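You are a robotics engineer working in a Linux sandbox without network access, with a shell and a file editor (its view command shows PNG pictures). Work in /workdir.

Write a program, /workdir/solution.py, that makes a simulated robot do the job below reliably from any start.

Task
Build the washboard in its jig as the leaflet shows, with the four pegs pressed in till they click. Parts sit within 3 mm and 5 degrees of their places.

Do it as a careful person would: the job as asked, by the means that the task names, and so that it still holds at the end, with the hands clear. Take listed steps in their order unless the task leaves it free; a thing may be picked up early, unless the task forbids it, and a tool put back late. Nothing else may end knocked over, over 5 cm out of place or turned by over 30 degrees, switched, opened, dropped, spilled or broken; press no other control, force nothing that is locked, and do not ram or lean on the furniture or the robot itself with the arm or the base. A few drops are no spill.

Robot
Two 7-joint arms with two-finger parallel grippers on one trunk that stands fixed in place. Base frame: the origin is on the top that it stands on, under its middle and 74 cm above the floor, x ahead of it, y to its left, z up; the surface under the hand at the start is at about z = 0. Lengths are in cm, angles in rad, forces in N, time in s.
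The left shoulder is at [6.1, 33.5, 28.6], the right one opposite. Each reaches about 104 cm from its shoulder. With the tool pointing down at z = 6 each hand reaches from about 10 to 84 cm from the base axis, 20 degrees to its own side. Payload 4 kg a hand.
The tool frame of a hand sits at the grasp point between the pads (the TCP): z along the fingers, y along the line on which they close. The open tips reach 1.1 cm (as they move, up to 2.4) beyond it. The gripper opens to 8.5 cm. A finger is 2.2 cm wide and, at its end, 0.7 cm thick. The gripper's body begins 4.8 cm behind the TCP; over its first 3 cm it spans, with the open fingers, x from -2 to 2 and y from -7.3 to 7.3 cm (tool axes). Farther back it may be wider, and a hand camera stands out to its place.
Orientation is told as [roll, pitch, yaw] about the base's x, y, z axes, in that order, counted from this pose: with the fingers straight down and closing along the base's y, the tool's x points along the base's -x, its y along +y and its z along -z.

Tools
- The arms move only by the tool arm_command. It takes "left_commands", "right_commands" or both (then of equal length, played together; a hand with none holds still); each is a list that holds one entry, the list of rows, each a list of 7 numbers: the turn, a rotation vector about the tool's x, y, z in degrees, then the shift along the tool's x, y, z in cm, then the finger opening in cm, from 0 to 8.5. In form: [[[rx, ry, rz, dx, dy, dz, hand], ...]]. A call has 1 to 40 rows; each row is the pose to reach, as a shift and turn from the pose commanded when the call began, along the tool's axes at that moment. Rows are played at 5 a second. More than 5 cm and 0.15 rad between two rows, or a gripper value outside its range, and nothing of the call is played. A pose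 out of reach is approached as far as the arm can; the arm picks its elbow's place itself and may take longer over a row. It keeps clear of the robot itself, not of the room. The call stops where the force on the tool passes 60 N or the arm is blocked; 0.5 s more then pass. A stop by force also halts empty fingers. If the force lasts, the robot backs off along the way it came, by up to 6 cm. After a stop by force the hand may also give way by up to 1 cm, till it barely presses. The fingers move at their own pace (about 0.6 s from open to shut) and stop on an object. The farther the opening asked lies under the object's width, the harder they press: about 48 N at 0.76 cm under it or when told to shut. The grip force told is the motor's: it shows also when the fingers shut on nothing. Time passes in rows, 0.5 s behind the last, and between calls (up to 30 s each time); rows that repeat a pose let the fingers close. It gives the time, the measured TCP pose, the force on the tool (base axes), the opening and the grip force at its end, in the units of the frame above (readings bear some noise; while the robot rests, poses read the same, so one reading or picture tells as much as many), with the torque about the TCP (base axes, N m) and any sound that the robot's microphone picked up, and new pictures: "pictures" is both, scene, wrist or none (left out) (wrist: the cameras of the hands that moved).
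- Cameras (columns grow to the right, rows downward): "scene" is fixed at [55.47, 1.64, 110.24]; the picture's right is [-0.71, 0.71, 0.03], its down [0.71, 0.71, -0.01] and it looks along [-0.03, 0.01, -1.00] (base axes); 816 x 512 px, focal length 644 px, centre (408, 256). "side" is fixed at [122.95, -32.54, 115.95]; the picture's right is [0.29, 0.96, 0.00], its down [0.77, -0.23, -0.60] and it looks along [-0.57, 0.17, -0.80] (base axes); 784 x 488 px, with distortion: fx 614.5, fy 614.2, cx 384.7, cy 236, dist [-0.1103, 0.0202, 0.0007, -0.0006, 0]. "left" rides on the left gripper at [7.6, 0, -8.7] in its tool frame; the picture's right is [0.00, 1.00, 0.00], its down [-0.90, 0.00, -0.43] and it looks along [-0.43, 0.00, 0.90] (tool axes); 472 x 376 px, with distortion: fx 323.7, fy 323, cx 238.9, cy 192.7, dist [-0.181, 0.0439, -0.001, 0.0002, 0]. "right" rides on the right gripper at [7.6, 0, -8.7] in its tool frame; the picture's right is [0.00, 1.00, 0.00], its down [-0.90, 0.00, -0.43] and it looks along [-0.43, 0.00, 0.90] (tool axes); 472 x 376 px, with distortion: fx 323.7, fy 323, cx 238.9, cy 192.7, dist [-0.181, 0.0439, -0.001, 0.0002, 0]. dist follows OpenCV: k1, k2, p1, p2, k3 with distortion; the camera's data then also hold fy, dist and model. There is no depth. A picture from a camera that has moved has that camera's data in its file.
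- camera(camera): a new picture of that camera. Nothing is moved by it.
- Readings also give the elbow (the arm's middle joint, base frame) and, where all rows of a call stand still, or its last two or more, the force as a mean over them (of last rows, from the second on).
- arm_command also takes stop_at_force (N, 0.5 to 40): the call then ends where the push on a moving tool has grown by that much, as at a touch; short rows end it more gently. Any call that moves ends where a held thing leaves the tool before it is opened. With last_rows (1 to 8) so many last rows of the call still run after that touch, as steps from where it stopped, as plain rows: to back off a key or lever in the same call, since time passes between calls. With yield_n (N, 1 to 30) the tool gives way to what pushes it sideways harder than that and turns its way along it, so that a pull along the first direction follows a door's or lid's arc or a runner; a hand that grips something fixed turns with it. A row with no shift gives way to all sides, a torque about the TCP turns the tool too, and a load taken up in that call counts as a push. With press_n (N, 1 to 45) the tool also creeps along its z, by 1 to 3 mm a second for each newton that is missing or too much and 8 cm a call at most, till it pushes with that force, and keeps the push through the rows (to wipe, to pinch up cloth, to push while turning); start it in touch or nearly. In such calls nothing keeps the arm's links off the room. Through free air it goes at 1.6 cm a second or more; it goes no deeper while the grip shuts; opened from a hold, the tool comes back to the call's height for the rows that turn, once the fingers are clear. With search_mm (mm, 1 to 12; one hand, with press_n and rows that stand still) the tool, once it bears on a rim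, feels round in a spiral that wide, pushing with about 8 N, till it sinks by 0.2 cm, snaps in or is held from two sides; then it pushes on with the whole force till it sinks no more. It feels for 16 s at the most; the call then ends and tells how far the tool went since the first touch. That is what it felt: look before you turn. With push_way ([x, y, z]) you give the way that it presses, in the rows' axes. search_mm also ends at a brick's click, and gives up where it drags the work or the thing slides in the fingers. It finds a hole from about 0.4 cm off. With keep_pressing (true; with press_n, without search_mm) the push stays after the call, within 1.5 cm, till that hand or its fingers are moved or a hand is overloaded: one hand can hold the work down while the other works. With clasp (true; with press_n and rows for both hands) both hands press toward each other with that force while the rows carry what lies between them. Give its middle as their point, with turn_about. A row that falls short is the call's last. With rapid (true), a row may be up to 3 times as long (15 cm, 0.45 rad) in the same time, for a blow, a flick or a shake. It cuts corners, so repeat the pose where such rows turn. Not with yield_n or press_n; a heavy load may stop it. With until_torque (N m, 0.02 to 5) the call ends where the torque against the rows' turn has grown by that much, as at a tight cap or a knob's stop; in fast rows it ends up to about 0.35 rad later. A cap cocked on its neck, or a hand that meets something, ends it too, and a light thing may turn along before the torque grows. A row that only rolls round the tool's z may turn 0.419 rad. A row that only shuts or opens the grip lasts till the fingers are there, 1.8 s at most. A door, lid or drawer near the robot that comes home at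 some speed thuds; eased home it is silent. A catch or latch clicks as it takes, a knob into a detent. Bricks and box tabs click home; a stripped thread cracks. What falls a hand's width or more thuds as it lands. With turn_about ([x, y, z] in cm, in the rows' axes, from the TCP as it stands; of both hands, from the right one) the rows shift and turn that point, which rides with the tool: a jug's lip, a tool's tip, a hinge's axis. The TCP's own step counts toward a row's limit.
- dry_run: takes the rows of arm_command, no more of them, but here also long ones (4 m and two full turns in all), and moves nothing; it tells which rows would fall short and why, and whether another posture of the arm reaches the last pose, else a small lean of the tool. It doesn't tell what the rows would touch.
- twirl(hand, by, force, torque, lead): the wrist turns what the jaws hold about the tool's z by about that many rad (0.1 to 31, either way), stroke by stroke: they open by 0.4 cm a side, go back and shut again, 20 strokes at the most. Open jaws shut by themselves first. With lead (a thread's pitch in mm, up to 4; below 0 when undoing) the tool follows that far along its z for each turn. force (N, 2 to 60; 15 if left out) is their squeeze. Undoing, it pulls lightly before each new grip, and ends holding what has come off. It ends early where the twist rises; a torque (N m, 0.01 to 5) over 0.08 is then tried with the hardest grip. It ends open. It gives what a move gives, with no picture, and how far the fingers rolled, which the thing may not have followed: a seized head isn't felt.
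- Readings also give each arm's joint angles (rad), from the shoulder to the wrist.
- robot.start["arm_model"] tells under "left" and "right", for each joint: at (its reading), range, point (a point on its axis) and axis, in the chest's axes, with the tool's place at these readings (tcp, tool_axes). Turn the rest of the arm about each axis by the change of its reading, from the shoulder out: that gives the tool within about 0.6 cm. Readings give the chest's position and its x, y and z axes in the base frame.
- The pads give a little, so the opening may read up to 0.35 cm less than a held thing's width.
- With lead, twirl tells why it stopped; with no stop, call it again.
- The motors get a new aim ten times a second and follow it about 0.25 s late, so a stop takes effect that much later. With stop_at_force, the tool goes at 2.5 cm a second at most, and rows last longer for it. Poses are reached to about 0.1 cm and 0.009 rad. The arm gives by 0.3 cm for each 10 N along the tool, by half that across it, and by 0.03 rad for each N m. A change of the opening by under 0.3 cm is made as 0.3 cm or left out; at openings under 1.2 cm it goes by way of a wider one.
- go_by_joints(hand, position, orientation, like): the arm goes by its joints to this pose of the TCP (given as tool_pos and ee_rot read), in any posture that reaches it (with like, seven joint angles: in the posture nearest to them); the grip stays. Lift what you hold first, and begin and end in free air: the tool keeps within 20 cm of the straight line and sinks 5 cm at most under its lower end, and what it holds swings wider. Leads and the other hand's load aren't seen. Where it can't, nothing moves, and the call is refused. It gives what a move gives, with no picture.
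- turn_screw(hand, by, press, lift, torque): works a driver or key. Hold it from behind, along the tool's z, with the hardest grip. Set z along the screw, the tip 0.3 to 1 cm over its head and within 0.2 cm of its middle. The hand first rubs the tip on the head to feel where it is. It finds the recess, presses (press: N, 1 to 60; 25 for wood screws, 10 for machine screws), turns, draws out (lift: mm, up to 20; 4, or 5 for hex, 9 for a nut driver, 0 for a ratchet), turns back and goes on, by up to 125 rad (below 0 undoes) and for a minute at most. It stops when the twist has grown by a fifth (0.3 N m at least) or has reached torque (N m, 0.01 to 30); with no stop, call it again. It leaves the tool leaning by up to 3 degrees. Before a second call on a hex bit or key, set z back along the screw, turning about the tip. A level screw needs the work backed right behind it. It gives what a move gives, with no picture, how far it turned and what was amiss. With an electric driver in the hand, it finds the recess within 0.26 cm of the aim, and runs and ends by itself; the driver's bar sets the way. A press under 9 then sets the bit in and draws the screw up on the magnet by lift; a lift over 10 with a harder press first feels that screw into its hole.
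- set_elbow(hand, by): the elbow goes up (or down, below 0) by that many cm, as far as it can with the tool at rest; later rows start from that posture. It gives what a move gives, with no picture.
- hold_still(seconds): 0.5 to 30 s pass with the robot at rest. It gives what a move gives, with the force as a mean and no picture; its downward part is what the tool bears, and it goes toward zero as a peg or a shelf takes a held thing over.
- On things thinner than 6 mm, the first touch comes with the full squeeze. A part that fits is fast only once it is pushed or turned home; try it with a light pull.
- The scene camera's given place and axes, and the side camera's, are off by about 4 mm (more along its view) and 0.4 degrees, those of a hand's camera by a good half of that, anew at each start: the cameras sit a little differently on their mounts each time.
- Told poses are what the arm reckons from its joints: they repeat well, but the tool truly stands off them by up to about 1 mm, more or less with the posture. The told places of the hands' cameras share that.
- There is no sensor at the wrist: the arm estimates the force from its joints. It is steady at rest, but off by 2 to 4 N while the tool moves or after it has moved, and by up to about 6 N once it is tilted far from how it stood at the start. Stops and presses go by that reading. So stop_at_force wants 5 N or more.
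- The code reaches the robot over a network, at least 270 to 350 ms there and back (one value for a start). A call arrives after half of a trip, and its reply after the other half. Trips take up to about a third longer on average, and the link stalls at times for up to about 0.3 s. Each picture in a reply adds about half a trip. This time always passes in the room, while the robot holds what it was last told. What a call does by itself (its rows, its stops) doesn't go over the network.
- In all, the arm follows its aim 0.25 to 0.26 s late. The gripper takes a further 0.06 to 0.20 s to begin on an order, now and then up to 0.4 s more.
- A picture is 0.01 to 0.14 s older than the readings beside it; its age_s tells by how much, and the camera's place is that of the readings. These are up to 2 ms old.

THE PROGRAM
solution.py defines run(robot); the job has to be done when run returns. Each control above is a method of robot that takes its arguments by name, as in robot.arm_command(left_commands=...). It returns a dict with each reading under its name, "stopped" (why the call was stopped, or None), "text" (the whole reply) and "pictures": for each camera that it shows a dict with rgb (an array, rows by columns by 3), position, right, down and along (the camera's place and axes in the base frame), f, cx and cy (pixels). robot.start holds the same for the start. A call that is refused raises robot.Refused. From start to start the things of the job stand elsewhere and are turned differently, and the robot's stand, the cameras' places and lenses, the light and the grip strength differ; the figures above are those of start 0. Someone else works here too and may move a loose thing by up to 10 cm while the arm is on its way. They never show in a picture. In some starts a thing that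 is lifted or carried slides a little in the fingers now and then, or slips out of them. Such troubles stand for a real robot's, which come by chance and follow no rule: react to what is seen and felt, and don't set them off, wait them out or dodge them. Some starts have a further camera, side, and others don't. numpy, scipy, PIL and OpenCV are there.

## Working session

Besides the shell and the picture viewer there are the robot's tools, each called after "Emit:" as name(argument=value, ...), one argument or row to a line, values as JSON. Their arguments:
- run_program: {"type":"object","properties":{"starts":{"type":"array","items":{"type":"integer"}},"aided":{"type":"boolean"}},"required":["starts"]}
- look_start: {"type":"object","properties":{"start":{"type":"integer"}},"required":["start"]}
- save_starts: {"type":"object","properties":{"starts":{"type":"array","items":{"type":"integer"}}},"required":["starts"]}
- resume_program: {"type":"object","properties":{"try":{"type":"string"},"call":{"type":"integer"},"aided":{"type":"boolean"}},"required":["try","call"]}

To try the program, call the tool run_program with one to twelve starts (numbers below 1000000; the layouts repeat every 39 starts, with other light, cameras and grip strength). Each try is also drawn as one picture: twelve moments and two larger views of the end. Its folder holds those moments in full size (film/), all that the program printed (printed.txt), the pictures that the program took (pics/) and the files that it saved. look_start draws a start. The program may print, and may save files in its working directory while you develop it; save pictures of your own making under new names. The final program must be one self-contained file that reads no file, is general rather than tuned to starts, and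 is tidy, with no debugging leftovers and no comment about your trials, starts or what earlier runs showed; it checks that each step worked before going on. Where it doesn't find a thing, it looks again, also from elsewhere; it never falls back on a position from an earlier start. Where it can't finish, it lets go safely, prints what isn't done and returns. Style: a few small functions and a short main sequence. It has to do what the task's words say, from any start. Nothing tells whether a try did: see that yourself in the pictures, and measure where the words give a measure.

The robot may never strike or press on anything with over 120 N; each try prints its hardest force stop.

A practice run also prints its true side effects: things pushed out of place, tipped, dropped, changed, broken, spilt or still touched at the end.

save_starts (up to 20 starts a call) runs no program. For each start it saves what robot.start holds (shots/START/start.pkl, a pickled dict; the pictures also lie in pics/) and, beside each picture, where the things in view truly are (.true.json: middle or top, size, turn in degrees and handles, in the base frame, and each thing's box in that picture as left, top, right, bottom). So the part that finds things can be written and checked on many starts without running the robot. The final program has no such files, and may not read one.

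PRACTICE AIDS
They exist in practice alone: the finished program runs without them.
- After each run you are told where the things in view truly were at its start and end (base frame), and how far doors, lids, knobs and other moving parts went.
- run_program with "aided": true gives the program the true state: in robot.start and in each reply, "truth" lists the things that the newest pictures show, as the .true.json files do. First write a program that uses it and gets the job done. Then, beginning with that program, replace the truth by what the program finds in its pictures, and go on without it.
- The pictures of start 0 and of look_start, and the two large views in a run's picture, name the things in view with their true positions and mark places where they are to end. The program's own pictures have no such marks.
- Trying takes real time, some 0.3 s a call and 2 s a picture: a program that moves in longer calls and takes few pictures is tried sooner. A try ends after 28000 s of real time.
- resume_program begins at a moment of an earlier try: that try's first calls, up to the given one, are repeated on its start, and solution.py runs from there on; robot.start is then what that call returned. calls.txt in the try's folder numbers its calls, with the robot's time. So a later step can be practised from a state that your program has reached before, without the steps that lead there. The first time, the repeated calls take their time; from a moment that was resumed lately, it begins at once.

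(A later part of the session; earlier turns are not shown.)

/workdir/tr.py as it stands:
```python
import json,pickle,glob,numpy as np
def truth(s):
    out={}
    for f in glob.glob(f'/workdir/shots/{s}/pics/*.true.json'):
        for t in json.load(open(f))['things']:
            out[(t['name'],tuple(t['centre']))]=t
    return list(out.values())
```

```bash
cd /workdir; cat src/60_bench.py
```

```text
# ---------------------------------------------------------------- the bench

TABLE = box((50, 0, -10), (200, 200, 10))
COUNTS = {"leg": 2, "rail": 4, "peg": 4}           # of all other kinds there is one
TRAYS = {"rail tray": "rail", "panel tray": "ribbed panel", "leg tray": "leg"}   # and what is on its side toward -x
LOOKOUTS = ((42, 36, 40, -1.57, 0), (66, 28, 36, np.pi, 0.45), (62, 10, 36, np.pi, 0.3), (46, 8, 38, 1.4, 0),
            (30, 20, 40, np.pi, 0))                # x, y, z, yaw and tilt of the left tool; the right one mirrors them
AROUND = [turn(z=yaw) for yaw in np.arange(24) * np.pi / 12]
IN_HAND = np.array([0.4, 0.06, 0.4, 0.01, 0.05, 0.01])   # how far a load may have moved, along and about the tool's axes
BORNE_OUT = 0.4                                    # the least support of a measurement


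def bears_out(pose, support, before):
    """Whether to believe a measurement; less will do if it shows no change."""
    return support > BORNE_OUT or (support > BORNE_OUT / 2 and distance(pose, before) < 0.12)


class Bench:
    """The arms and all that is known of the things on the table."""

    def __init__(self, robot):
        self.robot = robot
        self.arms = [Arm(robot, "left"), Arm(robot, "right")]
        self.things = []
        self.leads = {}      # by kind: places to look near
        self.refuted = []    # things that turned out not to be there
        self.hints = []      # things as they would be if they had slipped into their seat

    def all(self, kind, built=None):
        return [thing for thing in self.things if thing.kind == kind and built in (None, thing.built)]

    def missing(self, kind):
        return COUNTS.get(kind, 1) - len(self.all(kind))

    def forget(self, thing):
        self.things.remove(thing)
        self.leads[thing.kind] = [thing.pose[:3, 3], *self.leads.get(thing.kind, [])[-1:]]

    def boxes(self, *but):
        """The boxes of all things on the table but these, which may also be given by their kind."""
        but = [*but, *(arm.load for arm in self.arms)]
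        return [one for thing in self.things if thing not in but and thing.kind not in but for one in thing.boxes()]

    def solids(self, arm, *but):
        """What the arm has to keep clear of, once the other one is at rest."""
        other, = (self.lookout(one, 0) for one in self.arms if one is not arm)
        return [TABLE, box(other[:3, 3] + 20 * UP, (8, 6, 22)), *self.boxes(*but)]

    def free(self, arm, poses):
        """At which of the poses the arm and its load are well clear of everything."""
        return arm.clearance(poses, max(arm.gap, arm.opening), self.solids(arm), box_points(arm.load_boxes())) > 1.2

    @staticmethod
    def lookout(arm, number, aside=0.0):
        """A pose high over the table; the first is where the arm rests."""
        x, y, z, yaw, tilt = LOOKOUTS[number]
        side = np.sign(arm.shoulder[1])
        return level(x - 4 * aside, side * (y + 6 * aside), z, side * (yaw + 0.4 * aside)) @ DOWN @ turn(y=tilt)

    def wake(self):
        """Raise both arms and bring them to rest in the posture that all later moves start from."""
        for arm in self.arms:
            calibrate(arm, [], [])
            arm.rise_to(38)
        for arm in self.arms:
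            arm.go_by_joints(self.lookout(arm, 0))

    def rest(self, arm):
        if distance(arm.aim, self.lookout(arm, 0)) > 1:
            arm.travel(self.lookout(arm, 0), self.solids(arm))

    def travel(self, arm, pose):
        """Take the arm to the pose clear of everything, with the other arm out of the way."""
        for other in self.arms:
            if other is not arm:
                self.rest(other)
        arm.travel(pose, self.solids(arm))

    def views_from(self, arm, poses):
        """Pictures from the poses, or from higher up where something is near; some may be out of reach."""
        views = []
        for pose in poses:
            tries = np.array([arm.raised(pose, by) for by in (0, 3, 6, 10)])
            free = self.free(arm, tries)
            if free.any() and arm.way_to(tries[free][0], self.solids(arm)):
                self.travel(arm, tries[free][0])
                views.append(arm.look())
        return views

    def look_over(self, arm, pose, height):
        """Two pictures from above a tool pose, one from each side."""
        across = pose[:3, 1] * [1, 1, 0] / norm(pose[:2, 1])
        sides = [arm.raised(frame(side * across) @ pose, height) for side in (-4, 4)]
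        return self.views_from(arm, sorted(sides, key=lambda side: distance(side, arm.aim)))

    def look_closely(self, arms, point, nearest, *but):
        """Three pictures of a point, side by side, from where a hand has the best view of it past all things but these."""
        around, boxes, options = point + np.r_[np.eye(3), -np.eye(2, 3)], self.boxes(*but), []
        for arm in arms:
            arm.opening = 0 if arm.load else OPEN
            for way, tilt, farther in product(AROUND[::2], (0, 0.45), (0, 5, 11)):
                middle = arm.looking_at(point, way @ DOWN @ turn(y=tilt), nearest + farther)
                poses = np.array([middle @ shift(y=y) for y in (-5, 0, 5)])
                room = arm.posture(poses)[3].min()
                if room > 0 and self.free(arm, poses).all():
                    hid = np.mean([hidden(eye, around, boxes) for eye in (poses @ arm.camera)[:, :3, 3]])
                    effort = distance(arm.aim, middle) / 200 + angle_between(arm.aim, middle) / 30
                    options.append((hid + farther / 30 + tilt / 3 + effort - min(room, 0.4), arm, poses))
        return self.views_from(*min(options, key=lambda option: option[0])[1:]) if options else []

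    def measure(self, views, thing, spread=None, pivot=None):
        """Correct the pose of a thing that has hardly moved; True if the pictures bear it out."""
        pose, support = refit(views, thing, thing.spread if spread is None else spread, self.boxes(thing), pivot)
        seen = bears_out(pose, support, thing.pose)
        if seen:
            thing.pose = pose
        return seen

    def measure_load(self, arm, freedom=1.0):
        """Correct how the load sits in the hand; True if a picture bears it out."""
        view = arm.look(at_load=True)
        arm.load.pose = view.tool @ arm.hold
        pivot = level(*apply(view.tool, (0, 0, 1.8)), heading(view.tool @ turn(z=np.pi / 2)) - np.pi / 2)
        spread = IN_HAND * freedom * [0.2 if arm.load.kind == "peg" else 1, 1, 1, 1, 1, 1]
        far = {"rail": 5.0, "peg": 0.5}.get(arm.load.kind, 2.0) * spread[2] / IN_HAND[2]
        slides = [(0, 0, -by, 0, 0, 0) for by in np.arange(0.4, far, 0.4)]
        swings = [(0, 0, 0, 0, by * spread[4], 0) for by in (-8, -5, -2.5, 2.5, 5, 8)]
        pose, support = refit([view], arm.load, spread, self.boxes(), pivot, slides + swings)
        seen = bears_out(pose, support, arm.load.pose)
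        if seen:
            arm.load.pose, arm.hold = pose, inv(view.tool) @ pose
        return seen


# ---------------------------------------------------------------- taking stock


def guesses(bench, views, kind, anyhow):
    """Where things of a kind may be, as confirm() takes them; anyhow, if they may have fallen."""
    looks = [(LAID_OUT[kind], False, bench.boxes(*TRAYS))] if kind in LAID_OUT else []
    looks += [(look, True, bench.boxes("jig", *TRAYS)) for look in FALLEN.get(kind, []) if anyhow]
    regions = [(place, (12, 12) if kind in TRAYS else (25, 25), 1.0) for place in bench.leads.get(kind, [])]
    regions += [] if kind in TRAYS else [(*WHOLE_TABLE, 0.6)]
    found = [(Thing(kind, hint.pose, True), 2.2, 1.0) for hint in bench.hints if hint.kind == kind != "peg"]
    for (look, fallen, masks), (middle, half, odds) in product(looks, regions):
        found += [(Thing(kind, pose, fallen), score / look.least, odds)
                  for pose, score in scan(views, look, middle, half, masks, 10)]
    if kind == "peg" and bench.hints[0].kind == "peg":
        found += [(Thing(kind, pose, True), score / PEG_ON_TOP.least, 0.8)
                  for pose, score in scan(views, PEG_ON_TOP, bench.all("jig")[0].pose[:3, 3], (18, 18), [], 6)]
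    return [(thing, score, odds * 0.5 ** sum(not apart(thing, other) for other in bench.refuted if other.kind == kind))
            for thing, score, odds in found if all(apart(thing, other) for other in bench.all(kind))]


def search(bench, views, kind, anyhow=False):
    """Add the things of a kind that are still missing, as far as the pictures show them, and give them."""
    count = bench.missing(kind)
    found = confirm(views, guesses(bench, views, kind, anyhow), bench.boxes(), count) if count else []
    bench.things += found
    return found


def search_tray(bench, views, kind):
    """Look for a tray under the parts that were laid out on it."""
    parts = [part.pose[:3, 3] for part in bench.all(TRAYS[kind], False) if not part.fallen]
    if parts:
        bench.leads.setdefault(kind, [np.median(parts, axis=0)])
    for tray in search(bench, views, kind):
        if apply(inv(tray.pose), bench.leads[kind][0])[0] > 0:
            tray.pose = tray.pose @ turn(z=np.pi)
        if kind == "rail tray":
            bench.leads["peg"] = [tray.pose[:3, 3]]
            bench.refuted += [Thing("peg", tray.pose @ shift(-3.2, y, 1.5)) for y in HOLDERS]    # the dark sockets


def recheck(bench, views):
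    """Follow the jig with what is built in it, and forget the loose parts that are not where they were."""
    for jig in bench.all("jig"):
        before = jig.pose
        if not bench.measure(views, jig):
            bench.forget(jig)
            if not search(bench, views, "jig"):
                bench.things.append(jig)
        for thing in bench.things:
            if thing.built:
                thing.pose = bench.all("jig")[0].pose @ inv(before) @ thing.pose
    bench.things = [thing for thing in bench.things if thing.built or thing.kind != "peg"]
    for thing in bench.things[:]:
        if not thing.built and not bench.measure(views, thing) and thing.kind in FALLEN:
            bench.forget(thing)


def survey(bench):
    """Look the table over, again from other places if need be, till all that is needed has been found."""
    kinds = ["leg", "jig", "head board", "leaflet", "rail", "ribbed panel"]
    kinds += ["peg"] * (len(bench.all("leg", True)) == 2)
    first = not bench.things
    for aside in (0, 1, -0.5):
        seen = {arm: bench.views_from(arm, [bench.lookout(arm, k, aside) for k in range(len(LOOKOUTS))]) for arm in bench.arms}
        views = sum(seen.values(), [])
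        recheck(bench, views)
        for kind in kinds:
            if first and kind == "ribbed panel":
                bench.leads[kind] = [board.pose[:3, 3] for board in bench.all("head board")]
            search(bench, views, kind, anyhow=not first or aside != 0)
            if first and kind in ("leg", "rail"):
                for arm in bench.arms:
                    calibrate(arm, seen[arm], [*bench.all("leg"), *bench.all("rail"), *bench.all("jig")])
        for kind in TRAYS:
            search_tray(bench, views, kind)
        if not any(map(bench.missing, kinds)):
            break
```

```bash
cd /workdir; cat src/70_work.py
```

```text
# ---------------------------------------------------------------- planning a move

SPARE = 1.2                                        # how much wider than a part the fingers are beside it
EITHER_WAY = [np.eye(4), turn(z=np.pi)]
FEET = {"leg": 1.0, "rail": RAIL_END, "peg": PEG_HALF, **dict.fromkeys(BOARDS, BOARD_HALF_HEIGHT)}   # below the origin

# How to move a part: the pose that it is taken to have, the tool's pose in its frame, the openings of the fingers
# on it and beside it, and its turn in the seat.
Plan = namedtuple("Plan", "part pose arm grasp openings way")


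class Seat:
    """A place for a part.

    supports are the things that bear it, and where() gives its pose on them; it may be let go at
    any of the turns of that pose. It goes in by depth, and meets the supports at spots along its x.
    """

    def __init__(self, kind, supports, where, turns, depth, spots=(0,)):
        self.kind, self.supports, self.where, self.turns, self.depth = kind, supports, where, turns, depth
        self.spots = spots
        self.feet = np.array([(x, 0, -FEET[kind]) for x in spots])


def grasp_set(width, ways, spare=SPARE):
    """From pairs of a pose of the finger tips and what speaks against it: tool poses, costs and the openings."""
    tips, costs = map(np.array, zip(*ways))
    return tips @ shift(z=-tip_reach(width)), costs + 0.6 * (SPARE - spare), (width, width + spare)


def from_above(z, tilts=(0, -0.25, 0.25), x=0.0, cost=0.0):
    return [(shift(x, z=z) @ way @ DOWN @ turn(y=tilt), cost + abs(tilt)) for way, tilt in product(EITHER_WAY, tilts)]


def aslant(about, slants, spins, depths, sides=(0,), cost=0.0):
    """The finger tips by depths beyond the origin of a frame, with the hand at slants in degrees to its z."""
    return [(about @ spin @ turn(y=slant) @ DOWN @ shift(side, z=depth) @ way,
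             cost + 0.3 * min(slant, 0.5) + 0.7 * (max(depths) - depth) + 0.5 * abs(side))
            for slant, spin, depth, side, way in product(np.radians(slants), spins, depths, sides, EITHER_WAY)]


LYING = (45, 60, 75, 90, 105)
BY_ITS_FACES = grasp_set(0.6, from_above(BOARD_HALF_HEIGHT - 3.4))
BY_ITS_EDGES = [way for z in (5.2, 3.5) for way in aslant(shift(z=z), LYING, AROUND[6::12], np.linspace(0.8, -0.8, 17), cost=1.5)]
BY_ITS_SIDES = [way for x, z in product((0, -2, 2, -4, 4), (-0.6, -0.3, 0, 0.3))
                for way in from_above(z, (0, -0.25, 0.25, -0.5, 0.5), x, 0.1 * abs(x) + z + 0.6)]
BY_ITS_BODY = [way for z in (2.5, 0.5, 4.5) for way in aslant(shift(z=z), LYING, AROUND[::6], (0.9, 0.5, 0.1), cost=1.5 + 0.1 * abs(z - 2.5))]
BY_ITS_HEAD = aslant(shift(z=0.45), (0, 30, *LYING, 120, 135), AROUND, (0.75, 0.5, 0.3), (0, -0.35, 0.35, -0.7, 0.7))
END_TO_END = [way for spin in AROUND for way in aslant(spin @ turn(np.pi / 2), [0], [np.eye(4)], (0.75, 0.5, 0.3), (0, -0.4, 0.4, -0.7, 0.7), 1)]
GRASPS = {
    "leg": [grasp_set(3.2, BY_ITS_SIDES, spare) for spare in (SPARE, 0.5)],
    "rail": [grasp_set(2.4, from_above(RAIL_END - 5.6)), *(grasp_set(2.4, BY_ITS_BODY, spare) for spare in (SPARE, 0.5))],
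    "head board": [BY_ITS_FACES, *(grasp_set(5.9, BY_ITS_EDGES, spare) for spare in (SPARE, 0.5))],
    "ribbed panel": [BY_ITS_FACES],
    "peg": [grasp_set(width, ways, spare) for width, ways in ((1.9, BY_ITS_HEAD), (2.3, END_TO_END)) for spare in (SPARE, 0.35)],
}


def strain(bench, arm, part, poses, openings, rise):
    """For tool poses at a part: below 0 if the arm is easy there and that much higher, infinite if it cannot be there."""
    room, free, higher = np.zeros(len(poses)), np.full(len(poses), 0.2), poses.copy()
    higher[:, 2, 3] += rise
    able = (poses[:, 2, 2] < 0.05) & (np.abs(poses[:, 2, 1]) < 0.45)
    if able.any():
        room[able] = np.minimum(arm.posture(poses[able])[3], arm.posture(higher[able])[3])
    able = room > 0
    for opening in openings:
        if able.any():
            free[able] = np.minimum(free[able], arm.clearance(poses[able], opening, bench.solids(arm, part)))
            able &= free > 0.02
    return np.where(able, -np.minimum(room, 0.5) - free, np.inf)


def awkwardness(bench, arm, part, seat, tools):
    """For the tool at each turn of a seat: a cost for a poor view of it, and for letting go above it."""
    cost = 0.4 * np.sqrt(np.array(seat.turns)[:, 2, 3]) + 0.6 * np.maximum(-tools[:, 2, 0], 0) * bool(seat.supports)
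    if seat.kind == "rail" and seat.supports:
        foot, boxes = apply(seat.where(), [(x, 0, -4.5) for x in (-1.3, 1.3)]), bench.boxes(part)
        cost += [hidden(eye + 2 * UP, foot, boxes).mean() for eye in (tools @ arm.camera)[:, :3, 3]]
    return cost


def plan(bench, parts, seat):
    """The best plan to bring one of the parts to the seat; None if there is no way."""
    goals, rises = seat.where() @ np.array(seat.turns), seat.depth + 1 - np.array(seat.turns)[:, 2, 3]
    flips = [np.eye(4)] + [turn(y=np.pi)] * (seat.kind in ("rail", *BOARDS))
    best, least = None, np.inf
    for (grasps, costs, openings), part, flip, arm in product(GRASPS[seat.kind], parts, flips, bench.arms):
        if costs.min() - 1.4 >= least:
            continue
        pose = part.pose @ flip
        taking = costs + strain(bench, arm, part, pose @ grasps, openings, 4)
        for k in np.argsort(taking)[:np.isfinite(taking).sum()]:
            if taking[k] - 0.7 >= least:
                break
            tools = goals @ grasps[k]
            total = taking[k] + strain(bench, arm, part, tools, openings, rises)
            if total.min() < least:
                total += awkwardness(bench, arm, part, seat, tools)
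            j = total.argmin()
            ends = shift(z=4) @ pose @ grasps[k], shift(z=rises[j]) @ tools[j]
            if total[j] < least and route(arm, *ends, bench.solids(arm, part), openings[0], placed(inv(grasps[k]), part.shape.boxes)):
                best, least = Plan(part, pose, arm, grasps[k], openings, seat.turns[j]), total[j]
    return best


# ---------------------------------------------------------------- taking a part


def not_there(bench, part):
    bench.refuted.append(Thing(part.kind, part.pose))
    return Stuck(f"the {part.kind} is not where it was", part)


def look_at_part(bench, part, seat):
    """Measure a loose part from near, if may be with the hand as it is to take it."""
    rough = None if part.fallen else plan(bench, [part], seat)
    if part.kind == "peg":
        views = bench.look_closely(bench.arms, head_of(part.pose), 17, part)
        pose, support = peg_at(views, head_of(part.pose), bench.boxes(part)) if views else (None, 0)
    elif rough:
        rough.arm.opening = 6.5
        pose, support = best_fit(bench.look_over(rough.arm, rough.pose @ rough.grasp, 9), part, bench.boxes(part))
    else:
        pose, support = best_fit(bench.look_closely(bench.arms, part.pose[:3, 3], 23, part), part, bench.boxes(part))
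    if support < (0.55 if part.kind == "peg" else 0.35):
        raise not_there(bench, part)
    part.pose = pose


def grip(bench, choice):
    """Close the fingers on the part."""
    part, arm, grasp = choice.part, choice.arm, choice.grasp
    part.pose, (arm.width, arm.opening) = choice.pose, choice.openings
    bench.travel(arm, arm.raised(part.pose @ grasp, 3 if part.kind == "peg" else 7))
    if not bench.measure([arm.look()], part, (0.5, 0.5, 0.003, 0.001, 0.001, 0.03), frame(part.pose[:3, 3])):
        raise Stuck(f"the {part.kind} has moved", part)
    take = part.pose @ grasp
    if not arm.feel(take, 10, step=0.4):
        if distance(arm.pose, take) > 0.6:
            raise Stuck(f"the fingers met something beside the {part.kind}")
        arm.play([shift(z=0.1) @ take])
    arm.set_opening(0)
    if abs(arm.gap - arm.width + 0.1) > 0.3:
        raise Stuck(f"the fingers missed the {part.kind}")
    square = untwist(inv(arm.pose) @ take) * [1, 0, 1, 0, 1, 0]     # the pads centre the part and set it square
    arm.load, arm.hold, part.source = part, twist(square) @ inv(grasp), part.pose


def pick(bench, choice):
    """Take the part and lift it clear of its holder."""
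    part, arm = choice.part, choice.arm
    grip(bench, choice)
    bench.measure_load(arm, 1 if part.fallen else (2, 1, 0.05, 1, 0.05, 1))
    low, height = arm.aim, part.pose[2, 3]
    if not (arm.feel(shift(z=4) @ low, 30, step=0.5) and load_seen(bench, arm) and part.pose[2, 3] > height + 2.5):
        arm.feel(low, 8, step=0.3)
        release(arm)
        raise Stuck(f"the {part.kind} did not come up with the hand")


def load_seen(bench, arm):
    """Measure the load, if need be again from higher up; True if a picture bears it out."""
    for _ in range(2):
        if bench.measure_load(arm):
            return True
        arm.go(arm.raised(arm.aim, 2))
    return bench.measure_load(arm)


def release(arm):
    arm.load = None
    arm.set_opening(arm.width + SPARE)
    arm.go(arm.raised(arm.aim, 6))


def set_down(bench, arm, pose):
    """Set the load down on something flat, at this pose."""
    bench.travel(arm, arm.raised(pose @ inv(arm.hold), 3.5))
    bench.measure_load(arm)
    if arm.feel(shift(z=1) @ pose @ inv(arm.hold), 8, step=0.4):
        arm.feel(shift(z=-0.1) @ pose @ inv(arm.hold), 6)
    arm.load.fallen = True
    release(arm)


RESTS = {"leg": (1, np.eye(4), [np.eye(4)]), "rail": (RAIL_END, np.eye(4), EITHER_WAY),   # height, lie, and turns as good
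         "head board": (0.3, turn(x=np.pi / 2), EITHER_WAY), "peg": (PEG_HEAD, turn(y=np.pi / 2), AROUND)}


def resting_places(bench, part):
    """Seats for the part on the free part of the leg tray, those with most room around them first."""
    for tray in bench.all("leg tray") if part.kind in RESTS else []:
        height, lie, spins = RESTS[part.kind]
        places = np.array([shift(x, y, TRAY_TOP + height) @ yaw for x, y, yaw in product((0, -6, 6, -12, 12), (0, -3, 3), AROUND[::2])])
        points = np.array([apply(place @ lie, box_points(part.shape.boxes)) for place in places])
        room = gaps(apply(tray.pose, points), 0, bench.boxes(part, tray), 5) * (np.abs(points) < (19, 7, 99)).all((1, 2))
        turns = [shift(z=drop) @ lie @ spin for drop, spin in product((0, 0.35, 0.7), spins)]
        for place in tray.pose @ places[np.argsort(-room, kind="stable")[:min(24, np.sum(room > 1))]]:
            yield Seat(part.kind, [], place.copy, turns, 1)


def lay_out(bench, part, seat):
    """Set the part down so that a hand can take it to the seat; True if there was a way to."""
    lying = part.pose
    for rest in resting_places(bench, part):
        choice = plan(bench, [part], rest)
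        part.pose = rest.where() @ rest.turns[0]
        onward = choice and plan(bench, [part], seat)
        part.pose = lying
        if onward:
            pick(bench, choice)
            set_down(bench, choice.arm, rest.where() @ choice.way)
            return True
    return False


def fetch(bench, seat):
    """Pick up a part for the seat, one that has fallen first; gives the plan for it."""
    parts = sorted(bench.all(seat.kind, False), key=lambda part: not part.fallen)
    if len(parts) > 1 and not parts[0].fallen:
        handiest = plan(bench, parts, seat)
        parts.sort(key=lambda part: not (handiest and part is handiest.part))
    for part in parts:
        for tries in range(3):
            look_at_part(bench, part, seat)
            choice = plan(bench, [part], seat)
            if choice:
                pick(bench, choice)
                return choice
            if tries == 2 or not lay_out(bench, part, seat):
                break
    raise Stuck(f"there is no {seat.kind} that a hand can take to its place")


# ---------------------------------------------------------------- seating a part


def measure_supports(bench, arm, seat, tool):
    """Measure what bears the seat, with the hand as it is to come there, else from where it can be seen."""
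    spots = sorted(apply(seat.where(), seat.feet), key=lambda spot: norm(spot - arm.aim[:3, 3]))
    upright, height = tool[2, 2] < -0.8, seat.depth + (5 if seat.kind == "rail" else 3)
    if upright:
        shifts = [(spot - apply(tool, (4, 0, 0))) * [1, 1, 0] for spot in spots] if len(seat.supports) > 1 else [0 * UP]
        views = [view for by in shifts for view in bench.look_over(arm, frame(by) @ tool, height)]
        if all([bench.measure(views, support) for support in seat.supports]):
            return
    views = [view for spot in spots for view in bench.look_closely([arm], spot + seat.depth * UP, 17, *seat.supports)]
    if not all([bench.measure(views, support) for support in seat.supports]):
        raise Stuck(f"what is to bear the {seat.kind} is not where it was")


def height_in(seat, arm):
    """How far the load is above its place, at the foot where it is highest."""
    return (apply(arm.pose @ arm.hold, seat.feet) - apply(seat.where(), seat.feet))[:, 2].max()


def lower(bench, arm, seat, height, force, step):
    """Feel straight down till the load is at this height above its place; True if it got there."""
    arm.feel(shift(z=height - 0.1 - height_in(seat, arm)) @ arm.aim, force, step)
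    bench.measure_load(arm)
    return height_in(seat, arm) < height + 0.25


def ease_home(bench, arm, seat):
    """Push a load that sticks in its seat while it is moved a little to and fro; True if it went home."""
    nudges = [shift(x, y) for x, y in ((0, 0), (0, 0.2), (0, -0.2), (0.2, 0), (-0.2, 0), (0, 0))]
    rows = [seat.where() @ nudge @ inv(seat.where()) @ arm.aim for nudge in nudges for _ in range(4)]
    arm.play(rows, press_n=18, push_way=(-arm.aim[2, :3]).tolist())
    bench.measure_load(arm)
    return height_in(seat, arm) < 0.2


def pecks(seat, ring):
    """Small changes of a seat's pose to try in turn: none, then those on a ring."""
    pitch = ring * 0.1
    shifts = [shift(pitch * np.cos(angle), pitch * np.sin(angle)) for angle in np.linspace(0, 2 * np.pi, 4 * ring + 3)[1:]]
    turns = [turn(z=side * 2 * pitch / np.ptp(seat.spots)) for side in (-1, 1) if len(seat.spots) > 1]
    return [np.eye(4), *turns, *shifts] if ring else [np.eye(4)] * 2


def insert(bench, arm, seat, way):
    """Lower the load into its seat; if it catches, lift it and try again, later on a little to one side."""
    def tool(height, peck=np.eye(4)):
        return shift(z=height - end) @ seat.where() @ peck @ way @ inv(arm.hold)

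    def goes_in():
        if not lower(bench, arm, seat, entry, 14 if seat.kind == "peg" else 8, 0.1):
            return False
        return not entry or lower(bench, arm, seat, end, 18, 0.3) or (not end and ease_home(bench, arm, seat))

    entry, end = max(0, seat.depth - (2.5 if seat.kind in BOARDS else 0.5)), way[2, 3]
    for ring in (0, 1, 2):
        if seat.supports:
            measure_supports(bench, arm, seat, tool(0))
        bench.measure_load(arm)
        bench.travel(arm, arm.raised(tool(seat.depth), 2.5))
        if not load_seen(bench, arm):
            raise Stuck(f"the {seat.kind} has turned in the hand")
        for peck in pecks(seat, ring):
            arm.settle(tool(seat.depth + 0.25, peck), apply(arm.hold, seat.feet))
            if goes_in():
                return
            arm.go(shift(z=seat.depth + 0.8 - height_in(seat, arm)) @ arm.aim, step=1)
    raise Stuck(f"the {seat.kind} does not go into its place")


def sits(bench, arms, part, seat, views=()):
    """Look whether the part sits in the seat, and if so count it as built."""
    before, spread = part.pose, (0.05 if part.kind in BOARDS else 0.3, 0.3, 0.2, 0.01, 0.01, 0.05)
    part.pose = seat.where()
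    top = part.pose[:3, 3] + FEET[part.kind] * UP
    seen = bench.measure(views, part, spread) or bench.measure(bench.look_closely(arms, top, 20, part), part, spread)
    off = untwist(inv(seat.where()) @ part.pose)
    part.built = seen and norm(off[:3]) < 0.3 and norm(off[3:]) < 0.09
    part.pose = seat.where() @ level(*off[:2], 0, off[5]) if part.built else part.pose if seen else before
    return part.built


def bring(bench, seat):
    """Bring a loose part into the seat; gives the arm that holds it there."""
    bench.hints = [Thing(seat.kind, shift(z=share * seat.depth) @ seat.where()) for share in (0, 0.5, 1)]
    choice = fetch(bench, seat)
    insert(bench, choice.arm, seat, choice.way)
    return choice.arm


def put_in(bench, seat):
    """Fill the seat, unless a part has slipped into it, and see that the part sits."""
    for part in bench.all(seat.kind, False):
        if distance(part.pose, seat.where()) < 1 and sits(bench, bench.arms, part, seat):
            return
    arm = bring(bench, seat)
    part = arm.load
    release(arm)
    part.pose, part.fallen, arm.opening = seat.where(), True, max(arm.opening, 6.5)
    if not sits(bench, [arm], part, seat, bench.look_over(arm, arm.aim, 3)):
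        raise Stuck(f"the {part.kind} does not sit in its place", part)
```

```bash
cd /workdir; cat src/80_pegs.py src/90_main.py; cat dev/log.py; cat smoke.py; cat build.sh resume.sh lg.sh
```

```text
# ---------------------------------------------------------------- pegs

STARTED = 0.5                                      # how far the fingers put a peg into its hole


def peg_in(bench, hole):
    return next((peg for peg in bench.all("peg", True) if distance(peg.pose, hole.pose) < 2), None)


def start_peg(bench, hole):
    """Put a peg so far into the hole that it stays there."""
    arm = bring(bench, Seat("peg", [hole], lambda: hole.pose @ shift(z=PEG_HALF - STARTED), AROUND, STARTED))
    arm.load.built = True
    release(arm)


def above_peg(bench, peg):
    """The arm that is easiest with its shut fingers just over the peg, and its pose there."""
    poses = frame(peg.pose[:3, 3] + (PEG_HALF + tip_reach(0) + 0.8) * UP) @ np.array(AROUND) @ DOWN
    costs = {(arm, k): distance(arm.aim, pose) / 100 + angle_between(arm.aim, pose) / 10 - min(room, 0.5)
             for arm in bench.arms for k, (pose, room) in enumerate(zip(poses, arm.posture(poses)[3]))}
    arm, k = min(costs, key=costs.get)
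    return arm, poses[k]


def press(bench, peg, hole):
    """Press the peg with the shut fingers, harder and harder, till it clicks."""
    arm, above = above_peg(bench, peg)
    home = hole.pose[2, 3] + PEG_HALF + tip_reach(0) - 0.04
    arm.opening = 0
    bench.travel(arm, arm.raised(above, 2))
    arm.settle(above, np.array([tip_reach(0) * UP]))
    if arm.feel(shift(z=home - 0.7 - above[2, 3]) @ arm.aim, 6):
        raise Stuck("there is no peg in the hole", peg)
    for force in (20, 32, 45):
        arm.play([arm.aim] * 10, press_n=force)
        clicked = "snap" in str(arm.reply.get("heard"))
        if clicked:
            break
    peg.pressed = abs(arm.pose[2, 3] - home) < (0.4 if clicked else 0.15)
    peg.pose = hole.pose @ shift(z=0.1)
    arm.go(shift(z=2) @ above)
    if not peg.pressed:
        raise Stuck("the peg does not go home", peg)


# ---------------------------------------------------------------- the job

ATTEMPTS = 14


def in_jig(jig):
    return Seat("leg", [jig], lambda: jig.pose @ shift(z=JIG_TOP + 1), [np.eye(4)], 1.2, (-15, 15))


def in_mortise(leg, x):
    return Seat("rail", [leg], lambda: leg.pose @ shift(x, z=1 + RAIL_BODY), EITHER_WAY, RAIL_END - RAIL_BODY)


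def lined_up(things, spots, z):
    """The level pose, z higher than the things, whose x axis best has them at these spots."""
    places = np.array([thing.pose[:3, 3] for thing in things])
    along = (spots - np.mean(spots)) @ places
    return level(*places.mean(0) + z * UP, np.arctan2(along[1], along[0])) @ shift(-np.mean(spots))


def in_grooves(kind, rails):
    """A board that is held by its edges is let go once the grooves guide it."""
    spots = np.array([-0.5, 0.5]) * distance(rails[0].pose, rails[1].pose)
    turns = [shift(z=height) @ way for height, way in product((0, 4.5, 6, 7.5), EITHER_WAY)]
    return Seat(kind, rails, lambda: lined_up(rails, spots, BOARD_HALF_HEIGHT - RAIL_BODY), turns, RAIL_BODY + RAIL_END, spots)


def on_tenons(holes):
    depth = RAIL_END - RAIL_BODY
    return Seat("leg", holes, lambda: lined_up(holes, MORTISES, 1 - depth), [np.eye(4)], depth, MORTISES)


def build(bench):
    """Do those steps of the leaflet that are still to do."""
    if bench.missing("jig"):
        raise Stuck("the jig is not to be found")
    if not bench.all("leg", True):
        put_in(bench, in_jig(*bench.all("jig")))
    leg = min(bench.all("leg", True), key=lambda one: one.pose[2, 3])
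    for x in MORTISES[len(bench.all("rail", True)):]:
        put_in(bench, in_mortise(leg, x))
    rails = sorted(bench.all("rail"), key=lambda rail: (inv(leg.pose) @ rail.pose)[0, 3])
    for kind, pair in zip(BOARDS, (rails[:2], rails[2:])):
        if not bench.all(kind, True):
            put_in(bench, in_grooves(kind, pair))
    holes = [Thing("hole", rail.pose @ shift(z=RAIL_END)) for rail in rails]
    if len(bench.all("leg", True)) < 2:
        put_in(bench, on_tenons(holes))
        survey(bench)
    for hole in holes:
        if not peg_in(bench, hole):
            start_peg(bench, hole)
        if not peg_in(bench, hole).pressed:
            press(bench, peg_in(bench, hole), hole)


def attempt(step, bench, *more):
    """Run a step; if it does not work out, say why and give False."""
    try:
        step(bench, *more)
        return True
    except (Stuck, bench.robot.Refused) as trouble:
        print(trouble)
        if isinstance(trouble, Stuck) and trouble.astray:
            bench.forget(trouble.astray)
        return False


def put_back(bench, arm):
    """Put the load back where it was taken."""
    part = arm.load
    if part.fallen or part.kind == "leg":
        set_down(bench, arm, part.source)
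    else:
        insert(bench, arm, Seat(part.kind, [], lambda: part.source, [], 2.4), np.eye(4))
        release(arm)


def let_go(bench, arm):
    """Lower the load till something bears it, and let it go."""
    part = arm.load
    arm.feel(shift(z=-box_points(part.boxes())[:, 2].min()) @ arm.aim, 6, step=0.3)
    part.fallen = True
    release(arm)


def withdraw(bench, arm):
    """Raise the empty hand and bring it to rest."""
    if arm.opening == 0:
        arm.set_opening(min(arm.gap + SPARE, OPEN))
    arm.rise_to(32)
    if arm.way_to(bench.lookout(arm, 0), bench.solids(arm)):
        bench.rest(arm)
    else:
        arm.rise_to(44)
        arm.go_by_joints(bench.lookout(arm, 0))


def back_off(bench):
    """Put back what a hand holds, and bring both arms to rest."""
    for arm in bench.arms:
        for step in (put_back, let_go):
            if arm.load:
                attempt(step, bench, arm)
    for arm in bench.arms:
        if distance(arm.aim, bench.lookout(arm, 0)) > 1:
            attempt(withdraw, bench, arm)


def still_to_do(bench):
    done = [thing.kind for thing in bench.things if thing.built and (thing.kind != "peg" or thing.pressed)]
    left = {kind: COUNTS.get(kind, 1) - done.count(kind) for kind in ("leg", "rail", *BOARDS, "peg")}
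    return ", ".join(f"{count} x {kind}" for kind, count in left.items() if count)


def finish(bench):
    for _ in range(ATTEMPTS):
        back_off(bench)
        if attempt(survey, bench) and attempt(build, bench):
            break
    back_off(bench)
    print(f"not in place: {still_to_do(bench)}" if still_to_do(bench) else "the washboard is built")


def run(robot):
    bench = Bench(robot)
    attempt(Bench.wake, bench)
    finish(bench)

# ======== DEV HOOKS
import pickle as _pk, os as _os
_print=print;_LOG=open('log.txt','w')
def print(*a,**k):
    _print(*a,file=_LOG,flush=True)
    if not str(a[0]).startswith((' ','==','##')): _print(*a)
np.set_printoptions(precision=2,suppress=True,linewidth=200)
_N=[0]; _B=[None]
def _s(T):
    u=untwist(T); return '[%.2f %.2f %.2f | %.1f %.1f %.1f]'%(*u[:3],*np.degrees(u[3:]))
def _t(T):
    l,y=lean_and_yaw(T); return '[%.2f %.2f %.2f | lean %.1f %.1f yaw %.1f]'%(*T[:3,3],*np.degrees(l[:2]),np.degrees(y))
_play=Arm.play
def _logplay(self,poses,**o):
    try: ok=_play(self,poses,**o)
    except Stuck as e: ok=e
    r=self.reply;h=self.hand
    ex=[l for l in r['text'].split('\n') if not l.startswith(('left_','right_','time','chest','left joints allow','right joints allow','stops so'))]
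    e=untwist(inv(poses[-1])@self.pose)
    print('  t%.0f %s n%d %s err[%.2f %.2f %.2f|%.1f %.1f %.1f] F%s T%s gap %.2f/%.0f q3=%.1f q7=%.1f'%(r['time'],h[0],len(poses),_t(self.pose),*e[:3],*np.degrees(e[3:]),r[h+'_contact_force'],r[h+'_ft_torque'],self.gap,r[h+'_grasp_force'],r[h+'_joint angles'][2],r[h+'_joint angles'][6]),o or '',' | '.join(ex)[:400])
    if isinstance(ok,Stuck): raise ok
    return ok
Arm.play=_logplay
_look=Arm.look
def _loglook(self,*a,**k):
    v=_look(self,*a,**k);_N[0]+=1;v.n=_N[0];v.saved=1
    _pk.dump(dict(pic=v.pic,mount=inv(v.told)@v.pose,tool=v.tool,fingers=v.fingers,hand=self.hand),open('view%03d.pkl'%v.n,'wb'))
    return v
Arm.look=_loglook
_vinit=View.__init__
def _loginit(self,picture,*a,**k):
    _vinit(self,picture,*a,**k);self.pic=picture
View.__init__=_loginit
_F=[0]
_FITS=[];_QUIET=[0];_INH=[0]
_ml=Bench.measure_load
def _logml(self,*a,**k):
    _INH[0]=1
    try: return _ml(self,*a,**k)
    finally: _INH[0]=0
Bench.measure_load=_logml

class _Counted:
    def __init__(s,robot,n=0): s._r=robot;s.n=n;s.start=robot.start;s.Refused=robot.Refused
    def __getattr__(s,k):
        f=getattr(s._r,k)
        def g(*a,**kw):
            s.n+=1;r=f(*a,**kw)
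            if k in('set_elbow','go_by_joints'): h=kw['hand'];print('  t%.0f'%r['time'],k,h,'q3=%.2f'%r[h+'_joint angles'][2],r[h+'_tool_pos'],r[h+'_elbow'],r['stopped'],' | '.join(l for l in r['text'].split('\n') if not l.startswith(('left_','right_','time','chest')))[:200])
            return r
        return g
def checkpoint(bench):
    r=bench.robot
    def strip(o): return {k:v for k,v in vars(o).items() if k not in('robot','arms','shape')}
    things=[(t.kind,strip(t)) for t in bench.things]
    st=dict(things=things,arms=[{**strip(a),'reply':{k:v for k,v in a.reply.items() if k not in('pictures','truth')},'load':bench.things.index(a.load) if a.load else None} for a in bench.arms],n=r.n,bench=dict(leads=bench.leads,refuted=[(t.kind,t.pose) for t in bench.refuted],hints=[(t.kind,t.pose) for t in bench.hints]))
    _pk.dump(st,open('ck%03d.pkl'%r.n,'wb'));print('== checkpoint',r.n,[t.kind for t in bench.things if t.built][-1:])
def restore(robot,st):
    b=Bench.__new__(Bench);b.robot=_Counted(robot,st['n']);b.things=[];b.arms=[];b.leads={};b.refuted=[];b.hints=[];vars(b).update(st.get('bench',{}))
    for k in('refuted','hints'): setattr(b,k,[Thing(*x) for x in getattr(b,k)])
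    for k,d in st['things']:
        t=Thing(k,d['pose']);vars(t).update(d);b.things.append(t)
    for d in st['arms']:
        a=Arm.__new__(Arm);a.width=0;vars(a).update(d);a.robot=b.robot;a.load=None if d['load'] is None else b.things[d['load']];b.arms.append(a)
    return b

_Bi=Bench.__init__
def _binit(self,robot): _Bi(self,_Counted(robot))
Bench.__init__=_binit
def _ck(name):
    f=globals()[name]
    def g(bench,*a,**k):
        checkpoint(bench);print('####',name,*[x.kind for x in a if hasattr(x,'kind')][:1]);return f(bench,*a,**k)
    globals()[name]=g
for _n in ('put_in','start_peg','press','survey'): _ck(_n)
def _quiet(name):
    f=globals()[name]
    def g(*a,**k):
        _QUIET[0]+=1
        try: return f(*a,**k)
        finally: _QUIET[0]-=1
    globals()[name]=g
_quiet('confirm');_quiet('refit');_quiet('best_fit');_quiet('peg_at')
def _note(views,thing,pose,sup,boxes,pivot,spread,tag=''):
    if _QUIET[0]: return
    pv=thing.pose if pivot is None else pivot;_F[0]+=1
    print('    fit#%d %s%s %s views %s sup %.2f -> %s delta %s'%(_F[0],thing.kind,' INHAND' if _INH[0] else '',tag,[getattr(v,'n',0) for v in views],sup,_s(pose),_s(inv(pv)@pose@inv(thing.pose)@pv)))
    _FITS.append(dict(views=[getattr(v,'n',0) for v in views],kind=thing.kind,prior=thing.pose,pose=pose,sup=sup,spread=spread,boxes=list(boxes),pivot=pivot,fallen=thing.fallen))
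    with open('fits.pkl','ab') as f: _pk.dump(_FITS[-1],f)
_refit=refit;_best=best_fit;_peg_at=peg_at;_confirm=confirm
def refit(views,thing,spread,boxes,pivot=None,starts=()):
    r=_refit(views,thing,spread,boxes,pivot,starts);_note(views,thing,*r,boxes,pivot,spread);return r
def best_fit(views,thing,boxes):
    r=_best(views,thing,boxes);_note(views,thing,*r,boxes,None,None,'BEST');return r
def peg_at(views,head,boxes):
    r=_peg_at(views,head,boxes);_note(views,Thing('peg',frame(head)),*r,boxes,None,None,'AT %s axis %s'%(head,r[0][:3,2]));return r
def confirm(views,guesses,known,count):
    r=_confirm(views,guesses,known,count)
    for t in r: print('  FOUND',t.kind,'fallen'*t.fallen,_s(t.pose),'axis',t.pose[:3,2],'score/odds',[(round(float(s),2),o) for g,s,o in guesses if g is t])
    if len(r)<count and guesses: print('  NOTFOUND',guesses[0][0].kind,count-len(r),'views',[getattr(v,'n',0) for v in views])
    return r
_survey=survey
def survey(bench):
    _survey(bench)
    for a in bench.arms: print('  mount',untwist(a.mount)*[1,1,1,1e3,1e3,1e3])
_settle=Arm.settle
def _logsettle(self,pose,tips):
    _settle(self,pose,tips);print('    settled miss',(apply(self.pose,tips)-apply(pose,tips))[[0,-1]].ravel(),'feet',apply(self.pose,tips)[[0,-1]].ravel())
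Arm.settle=_logsettle
def _hs(seat,arm): return (apply(arm.pose@arm.hold,seat.feet)-apply(seat.where(),seat.feet))[:,2]
_lower=lower;_ease=ease_home
def lower(bench,arm,seat,height,*a):
    r=_lower(bench,arm,seat,height,*a);print('    LOWER',seat.kind,'to %.2f'%height,r,'heights',_hs(seat,arm));return r
def ease_home(bench,arm,seat):
    r=_ease(bench,arm,seat);print('    EASE',seat.kind,r,'heights',_hs(seat,arm));return r
_pick=pick
def pick(bench,c):
    print('    PICK',c.part.kind,c.arm.hand,'slant %.0f w%.1f'%(np.degrees(np.arccos(np.clip(-c.grasp[2,2],-1,1))),c.openings[1]),_s(c.pose),_t(c.pose@c.grasp));return _pick(bench,c)
_set_down=set_down
def set_down(bench,arm,pose):
    print('    SETDOWN',arm.load.kind,_s(pose));return _set_down(bench,arm,pose)
import traceback as _tb
_run=run
def run(robot):
    try: _run(robot)
    except Exception as e:
        print('  '+_tb.format_exc());print('CRASH',repr(e)[:150])
"""kinematic mock: planning and control flow on saved layouts, with perfect sight. usage: smoke.py [log] [drop=KIND] starts.."""
import sys,os,glob,pickle,time,traceback,io,contextlib
os.environ['OMP_NUM_THREADS']='1'
import numpy as np
from multiprocessing import Pool
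from tr import truth
LOG='log' in sys.argv
DROP=[a[5:].replace('_',' ') for a in sys.argv if a.startswith('drop=')]
src=''.join(open(f).read() for f in sorted(glob.glob('/workdir/src/[0-9]*.py')))
NAMES={'washboard jig':'jig','washboard leg':'leg','washboard rail':'rail','washboard leaflet':'leaflet','rail board':'rail tray','leg board':'leg tray','panel board':'panel tray'}
def job(s0):
    s=s0%39;rng=np.random.default_rng(s0)
    G={};exec(compile(src,'src','exec'),G);g=type('G',(),{k:staticmethod(v) if callable(v) and not isinstance(v,type) else v for k,v in G.items() if not k.startswith('__')})
    T=[]
    for t in truth(s):
        k=NAMES.get(t['name'],t['name']);c=list(t['centre'])
        if k not in g.SHAPES or k=='panel tray': continue
        if k in('jig','leaflet','rail tray','leg tray'): c[2]=0
        p=g.level(*c,np.radians(t['yaw']))
        if k=='peg' and t['tilt']>1: p=PEGS(s,t,g)
        if k=='leg' and t['tilt']>3: p=p@g.turn(x=np.radians(t['tilt']))
        T.append(G['Thing'](k,p,k=='peg'))
    K=lambda k:[t for t in T if t.kind==k]
    if not K('leaflet'): T.append(G['Thing']('leaflet',g.level(22,-20,0,2.36)))
    if K('head board') and K('ribbed panel'): T.append(G['Thing']('panel tray',g.lined_up(K('ribbed panel')+K('head board'),np.array([-4.1,4.1]),-7.3)))
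    B=[];notes=[];drops=list(DROP);due=[None]
    def fall(part):
        b=B[0];jig=b.all('jig')[0]
        for _ in range(2000):
            xy=part.pose[:2,3]+rng.normal(0,7,2)
            lie={'rail':g.shift(z=1.19)@g.turn(y=np.pi/2)@g.turn(z=rng.integers(4)*np.pi/2),'leg':g.shift(z=1),'peg':g.shift(z=.95)@g.turn(y=np.pi/2)}.get(part.kind,g.shift(z=.3)@g.turn(x=np.pi/2))
            for z in (0,.8,1):
                p=g.level(*xy,z,rng.uniform(0,6.3))@lie;pts=g.apply(p,g.box_points(part.shape.boxes,.7))
                rel=g.apply(np.linalg.inv(jig.pose),p[:3,3]);on=z==0 or any(g.beyond(np.r_[xy,z-.05],*t.boxes()[0])<0 for t in b.things if t.kind in('jig',*g.TRAYS))
                if on and np.hypot(*xy)<78 and g.gaps(pts[None],0,b.boxes(part))[0]>-.02: return p
    class R:
        Refused=KeyError
        def __init__(r):
            r.start=pickle.load(open(f'/workdir/shots/{s}/start.pkl','rb'));r.t=0;r.n=0;r.arms={};r.state={k:v for k,v in r.start.items() if k not in('pictures',)}
            r.pose={h:g.frame(r.start[h+'_tool_pos'],g.Rotation.from_euler('xyz',r.start[h+'_ee_rot']).as_matrix())@g.DOWN for h in('left','right')}
            r.cam={h:np.linalg.inv(r.pose[h])@g.View(r.start['pictures'][h]).told for h in r.pose};r.width=3.2
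        def reply(r,text='',**more):
            r.n+=1
            for h,p in r.pose.items():
                r.state[h+'_tool_pos']=p[:3,3].copy();r.state[h+'_ee_rot']=g.Rotation.from_matrix((p@g.DOWN)[:3,:3]).as_euler('xyz');r.state[h+'_joint angles']=[0]*7
            r.state.update(time=r.t,stopped=None,text=text);return {**r.state,**more}
        def arm_command(r,**k):
            more={}
            for h,arm in zip(r.pose,B[0].arms):
                if h+'_commands' in k:
                    rows=np.array(k[h+'_commands'][0]);assert 1<=len(rows)<=40
                    P=[r.pose[h]]+[r.pose[h]@g.twist(np.r_[x[3:6],np.radians(x[:3])]) for x in rows]
                    for a,b in zip(P,P[1:]):
                        d=g.untwist(np.linalg.inv(a)@b);assert np.linalg.norm(d[:3])<5 and np.linalg.norm(d[3:])<.15,d
                    r.pose[h]=P[-1];r.t+=len(rows)/5+.9
                    if arm.load and due[0] is not None:
                        due[0]-=1
                        if due[0]<0:
                            due[0]=None;r.width=0;arm.load.pose=r.pose[h]@arm.hold;p=fall(arm.load);T.append(G['Thing'](arm.load.kind,p,True));notes.append('DROP(%.0f,%.0f,%.1f)'%tuple(p[:3,3]))
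                    r.state[h+'_finger_gap']=rows[-1,6] if rows[-1,6]>0 else r.width
                    if not arm.load and rows[-1,6]==0 and r.pose[h][2,3]<21.5 and r.pose[h][2,3]>19 and k.get('stop_at_force')==6: r.pose[h][2,3]=21.46;more=dict(stopped='force')
            return r.reply('',**more,**(dict(heard='snap') if 'press_n' in k else {}))
        def hold_still(r,seconds): r.t+=seconds;return r.reply()
        def go_by_joints(r,hand,position,orientation,like):
            notes.append('J') if r.n>10 else 0
            r.pose[hand]=g.frame(position,g.Rotation.from_euler('xyz',orientation).as_matrix())@g.DOWN;return r.reply()
        def camera(r,camera):
            c=r.pose[camera]@r.cam[camera];p=dict(r.start['pictures'][camera]);p.update(rgb=p['rgb'][:8,:8],position=c[:3,3],right=c[:3,0],down=c[:3,1],along=c[:3,2]);r.t+=.6;r.n+=1
            return dict(pictures={camera:p})
    r=R()
    def guesses(bench,views,kind,anyhow):
        out=K(kind)
        for t in out: T.remove(t)
        return [(t,2,1) for t in out]
    _rc=G['recheck']
    def recheck(bench,views):
        T.extend(bench.all('peg',False));_rc(bench,views)
    G['recheck']=recheck;G['guesses']=guesses;G['fit']=lambda views,thing,*a,**k:(thing.pose,.9 if views else 0);G['calibrate']=lambda *a:None
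    G['peg_at']=lambda views,head,boxes:(min(B[0].all('peg'),key=lambda t:np.linalg.norm(g.head_of(t.pose)-head)).pose,.9)
    _fg=G['Bench'].forget
    def forget(self,t):
        _fg(self,t)
        if r.width: T.append(t)
    G['Bench'].forget=forget
    _bi=G['Bench'].__init__
    def binit(self,robot): _bi(self,robot);B.append(self)
    G['Bench'].__init__=binit
    _pick=G['pick']
    def pick(bench,c):
        r.width=c.openings[0];sl=np.degrees(np.arccos(np.clip(-c.grasp[2,2],-1,1)));notes.append(c.arm.hand[0]+c.part.kind[:2]+('%.0f'%sl if c.part.fallen else ''))
        if c.part.kind in drops and rng.random()<{'rail':.4,'peg':.4,'leg':.55}.get(c.part.kind,1): drops.remove(c.part.kind);due[0]=rng.integers(0,4)
        return _pick(bench,c)
    G['pick']=pick;G['ATTEMPTS']=len(DROP)+2
    _sd=G['set_down']
    def set_down(*a): notes.append('down');return _sd(*a)
    G['set_down']=set_down
    if LOG:
        os.makedirs('/tmp/smk',exist_ok=True);os.chdir('/tmp/smk');exec(open('/workdir/dev/log.py').read(),G)
    out=io.StringIO();t0=time.time()
    with contextlib.redirect_stdout(out):
        try: G['run'](r)
        except Exception: print(traceback.format_exc()[-900:])
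    return '%d: t%.0f n%d cpu%.0f %s | %s'%(s0,r.t,r.n,time.time()-t0,' '.join(notes),out.getvalue().strip().replace('the washboard is built','OK').replace('\n',' ; ')[:900])
def PEGS(s,t,g):
    f='/workdir/pegtruth.pkl'
    if os.path.exists(f):
        for p in pickle.load(open(f,'rb')).get(s,[]):
            if np.linalg.norm(p[:3,3]-t['centre'])<.5: return p
    return g.level(*t['centre'],np.radians(t['yaw']))@g.turn(x=np.radians(t['tilt']))
if __name__=='__main__':
    S=[int(a) for a in sys.argv[1:] if a.isdigit()] or range(39)
    with Pool(2) as P:
        for o in P.imap(job,S): print(o,flush=True)
#!/bin/bash
cd /workdir; cat src/[0-9]*.py "$@" > solution.py; python3 -m py_compile solution.py && wc -l solution.py
#!/bin/bash
# ./resume.sh "RUN_startS:CALL ..." [extra dev files]: builds solution.py that restores the checkpoint whose time matches, and calls RESUME(bench)
cd /workdir; L="$1"; shift
python3 - $L <<'PY'
import sys,base64,zlib
bs=[base64.b64encode(zlib.compress(open('/workdir/runs/%s/ck%03d.pkl'%(a.split(':')[0],int(a.split(':')[1])),'rb').read())).decode() for a in sys.argv[1:]]
open('/workdir/dev/_resume.py','w').write(f'''
def RESUME(bench): finish(bench)
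def run(robot):
    import base64,zlib
    sts=[_pk.loads(zlib.decompress(base64.b64decode(b))) for b in {bs!r}]
    def off(st): return sum(norm(np.subtract(robot.start[a['hand']+'_tool_pos'],a['reply'][a['hand']+'_tool_pos'])) for a in st['arms'] if a['hand']+'_tool_pos' in robot.start)+0.001*abs(robot.start.get('time',0)-max(a['reply']['time'] for a in st['arms']))
    bench=restore(robot,min(sts,key=off))
    try: RESUME(bench)
    except Stuck as e: print('STUCK',e)
    except Exception as e:
        print('  '+_tb.format_exc());print('CRASH',repr(e)[:150])
''')
PY
./build.sh dev/log.py dev/_resume.py "$@"
#!/bin/bash
# lg.sh RUN_startS 'sedrange' [width]
sed -n "$2" /workdir/runs/$1/log.txt | sed 's/err\[[^]]*\]//; s/q3=.*q7=[-0-9.]*//; s/stopped in row \([0-9]*\) ([a-z]* hand): the force on the tool changed.*/TOUCH \1/; s/views \[[^]]*\]//; s/  */ /g' | cut -c1-${3:-170}
```

```bash
cd /workdir; export OMP_NUM_THREADS=1; time python3 smoke.py log 12; time python3 smoke.py 5 17 13 7
```

```text
12: t846 n477 cpu10 lle rra rra rra rra lhe lri rle rpe0 rpe0 rpe0 rpe0 | OK
5: t924 n509 cpu21 lle rra rra rra rra rhe rri rle rpe0 rpe105 down lpe90 rpe135 rpe0 rpe135 | the right arm has no free way ; the right arm has no free way ; not in place: 1 x peg
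17: t945 n531 cpu19 lle rra rra rra rra lhe lri rle rpe0 rpe90 down rpe75 rpe105 down rpe75 rpe75 | OK
13: t1004 n550 cpu34 lle rra rra rra rra lhe lri rle rpe0 rpe60 down rpe75 lpe120 lpe120 down rpe45 | the left arm has no free way ; there is no peg that a hand can take to its place ; not in place: 1 x peg
7: t957 n531 cpu17 lle rra rra rra rra lhe lri rle rpe0 lpe75 rpe75 rpe90 down rpe75 lpe75 | the left arm has no free way ; the left arm has no free way ; not in place: 1 x peg
real	0m11.459s
user	0m10.449s
sys	0m0.549s
src:631: UserWarning: Gimbal lock detected. Setting third angle to zero since it is not possible to uniquely determine all angles.

real	0m53.813s
user	1m30.544s
sys	0m0.493s
```

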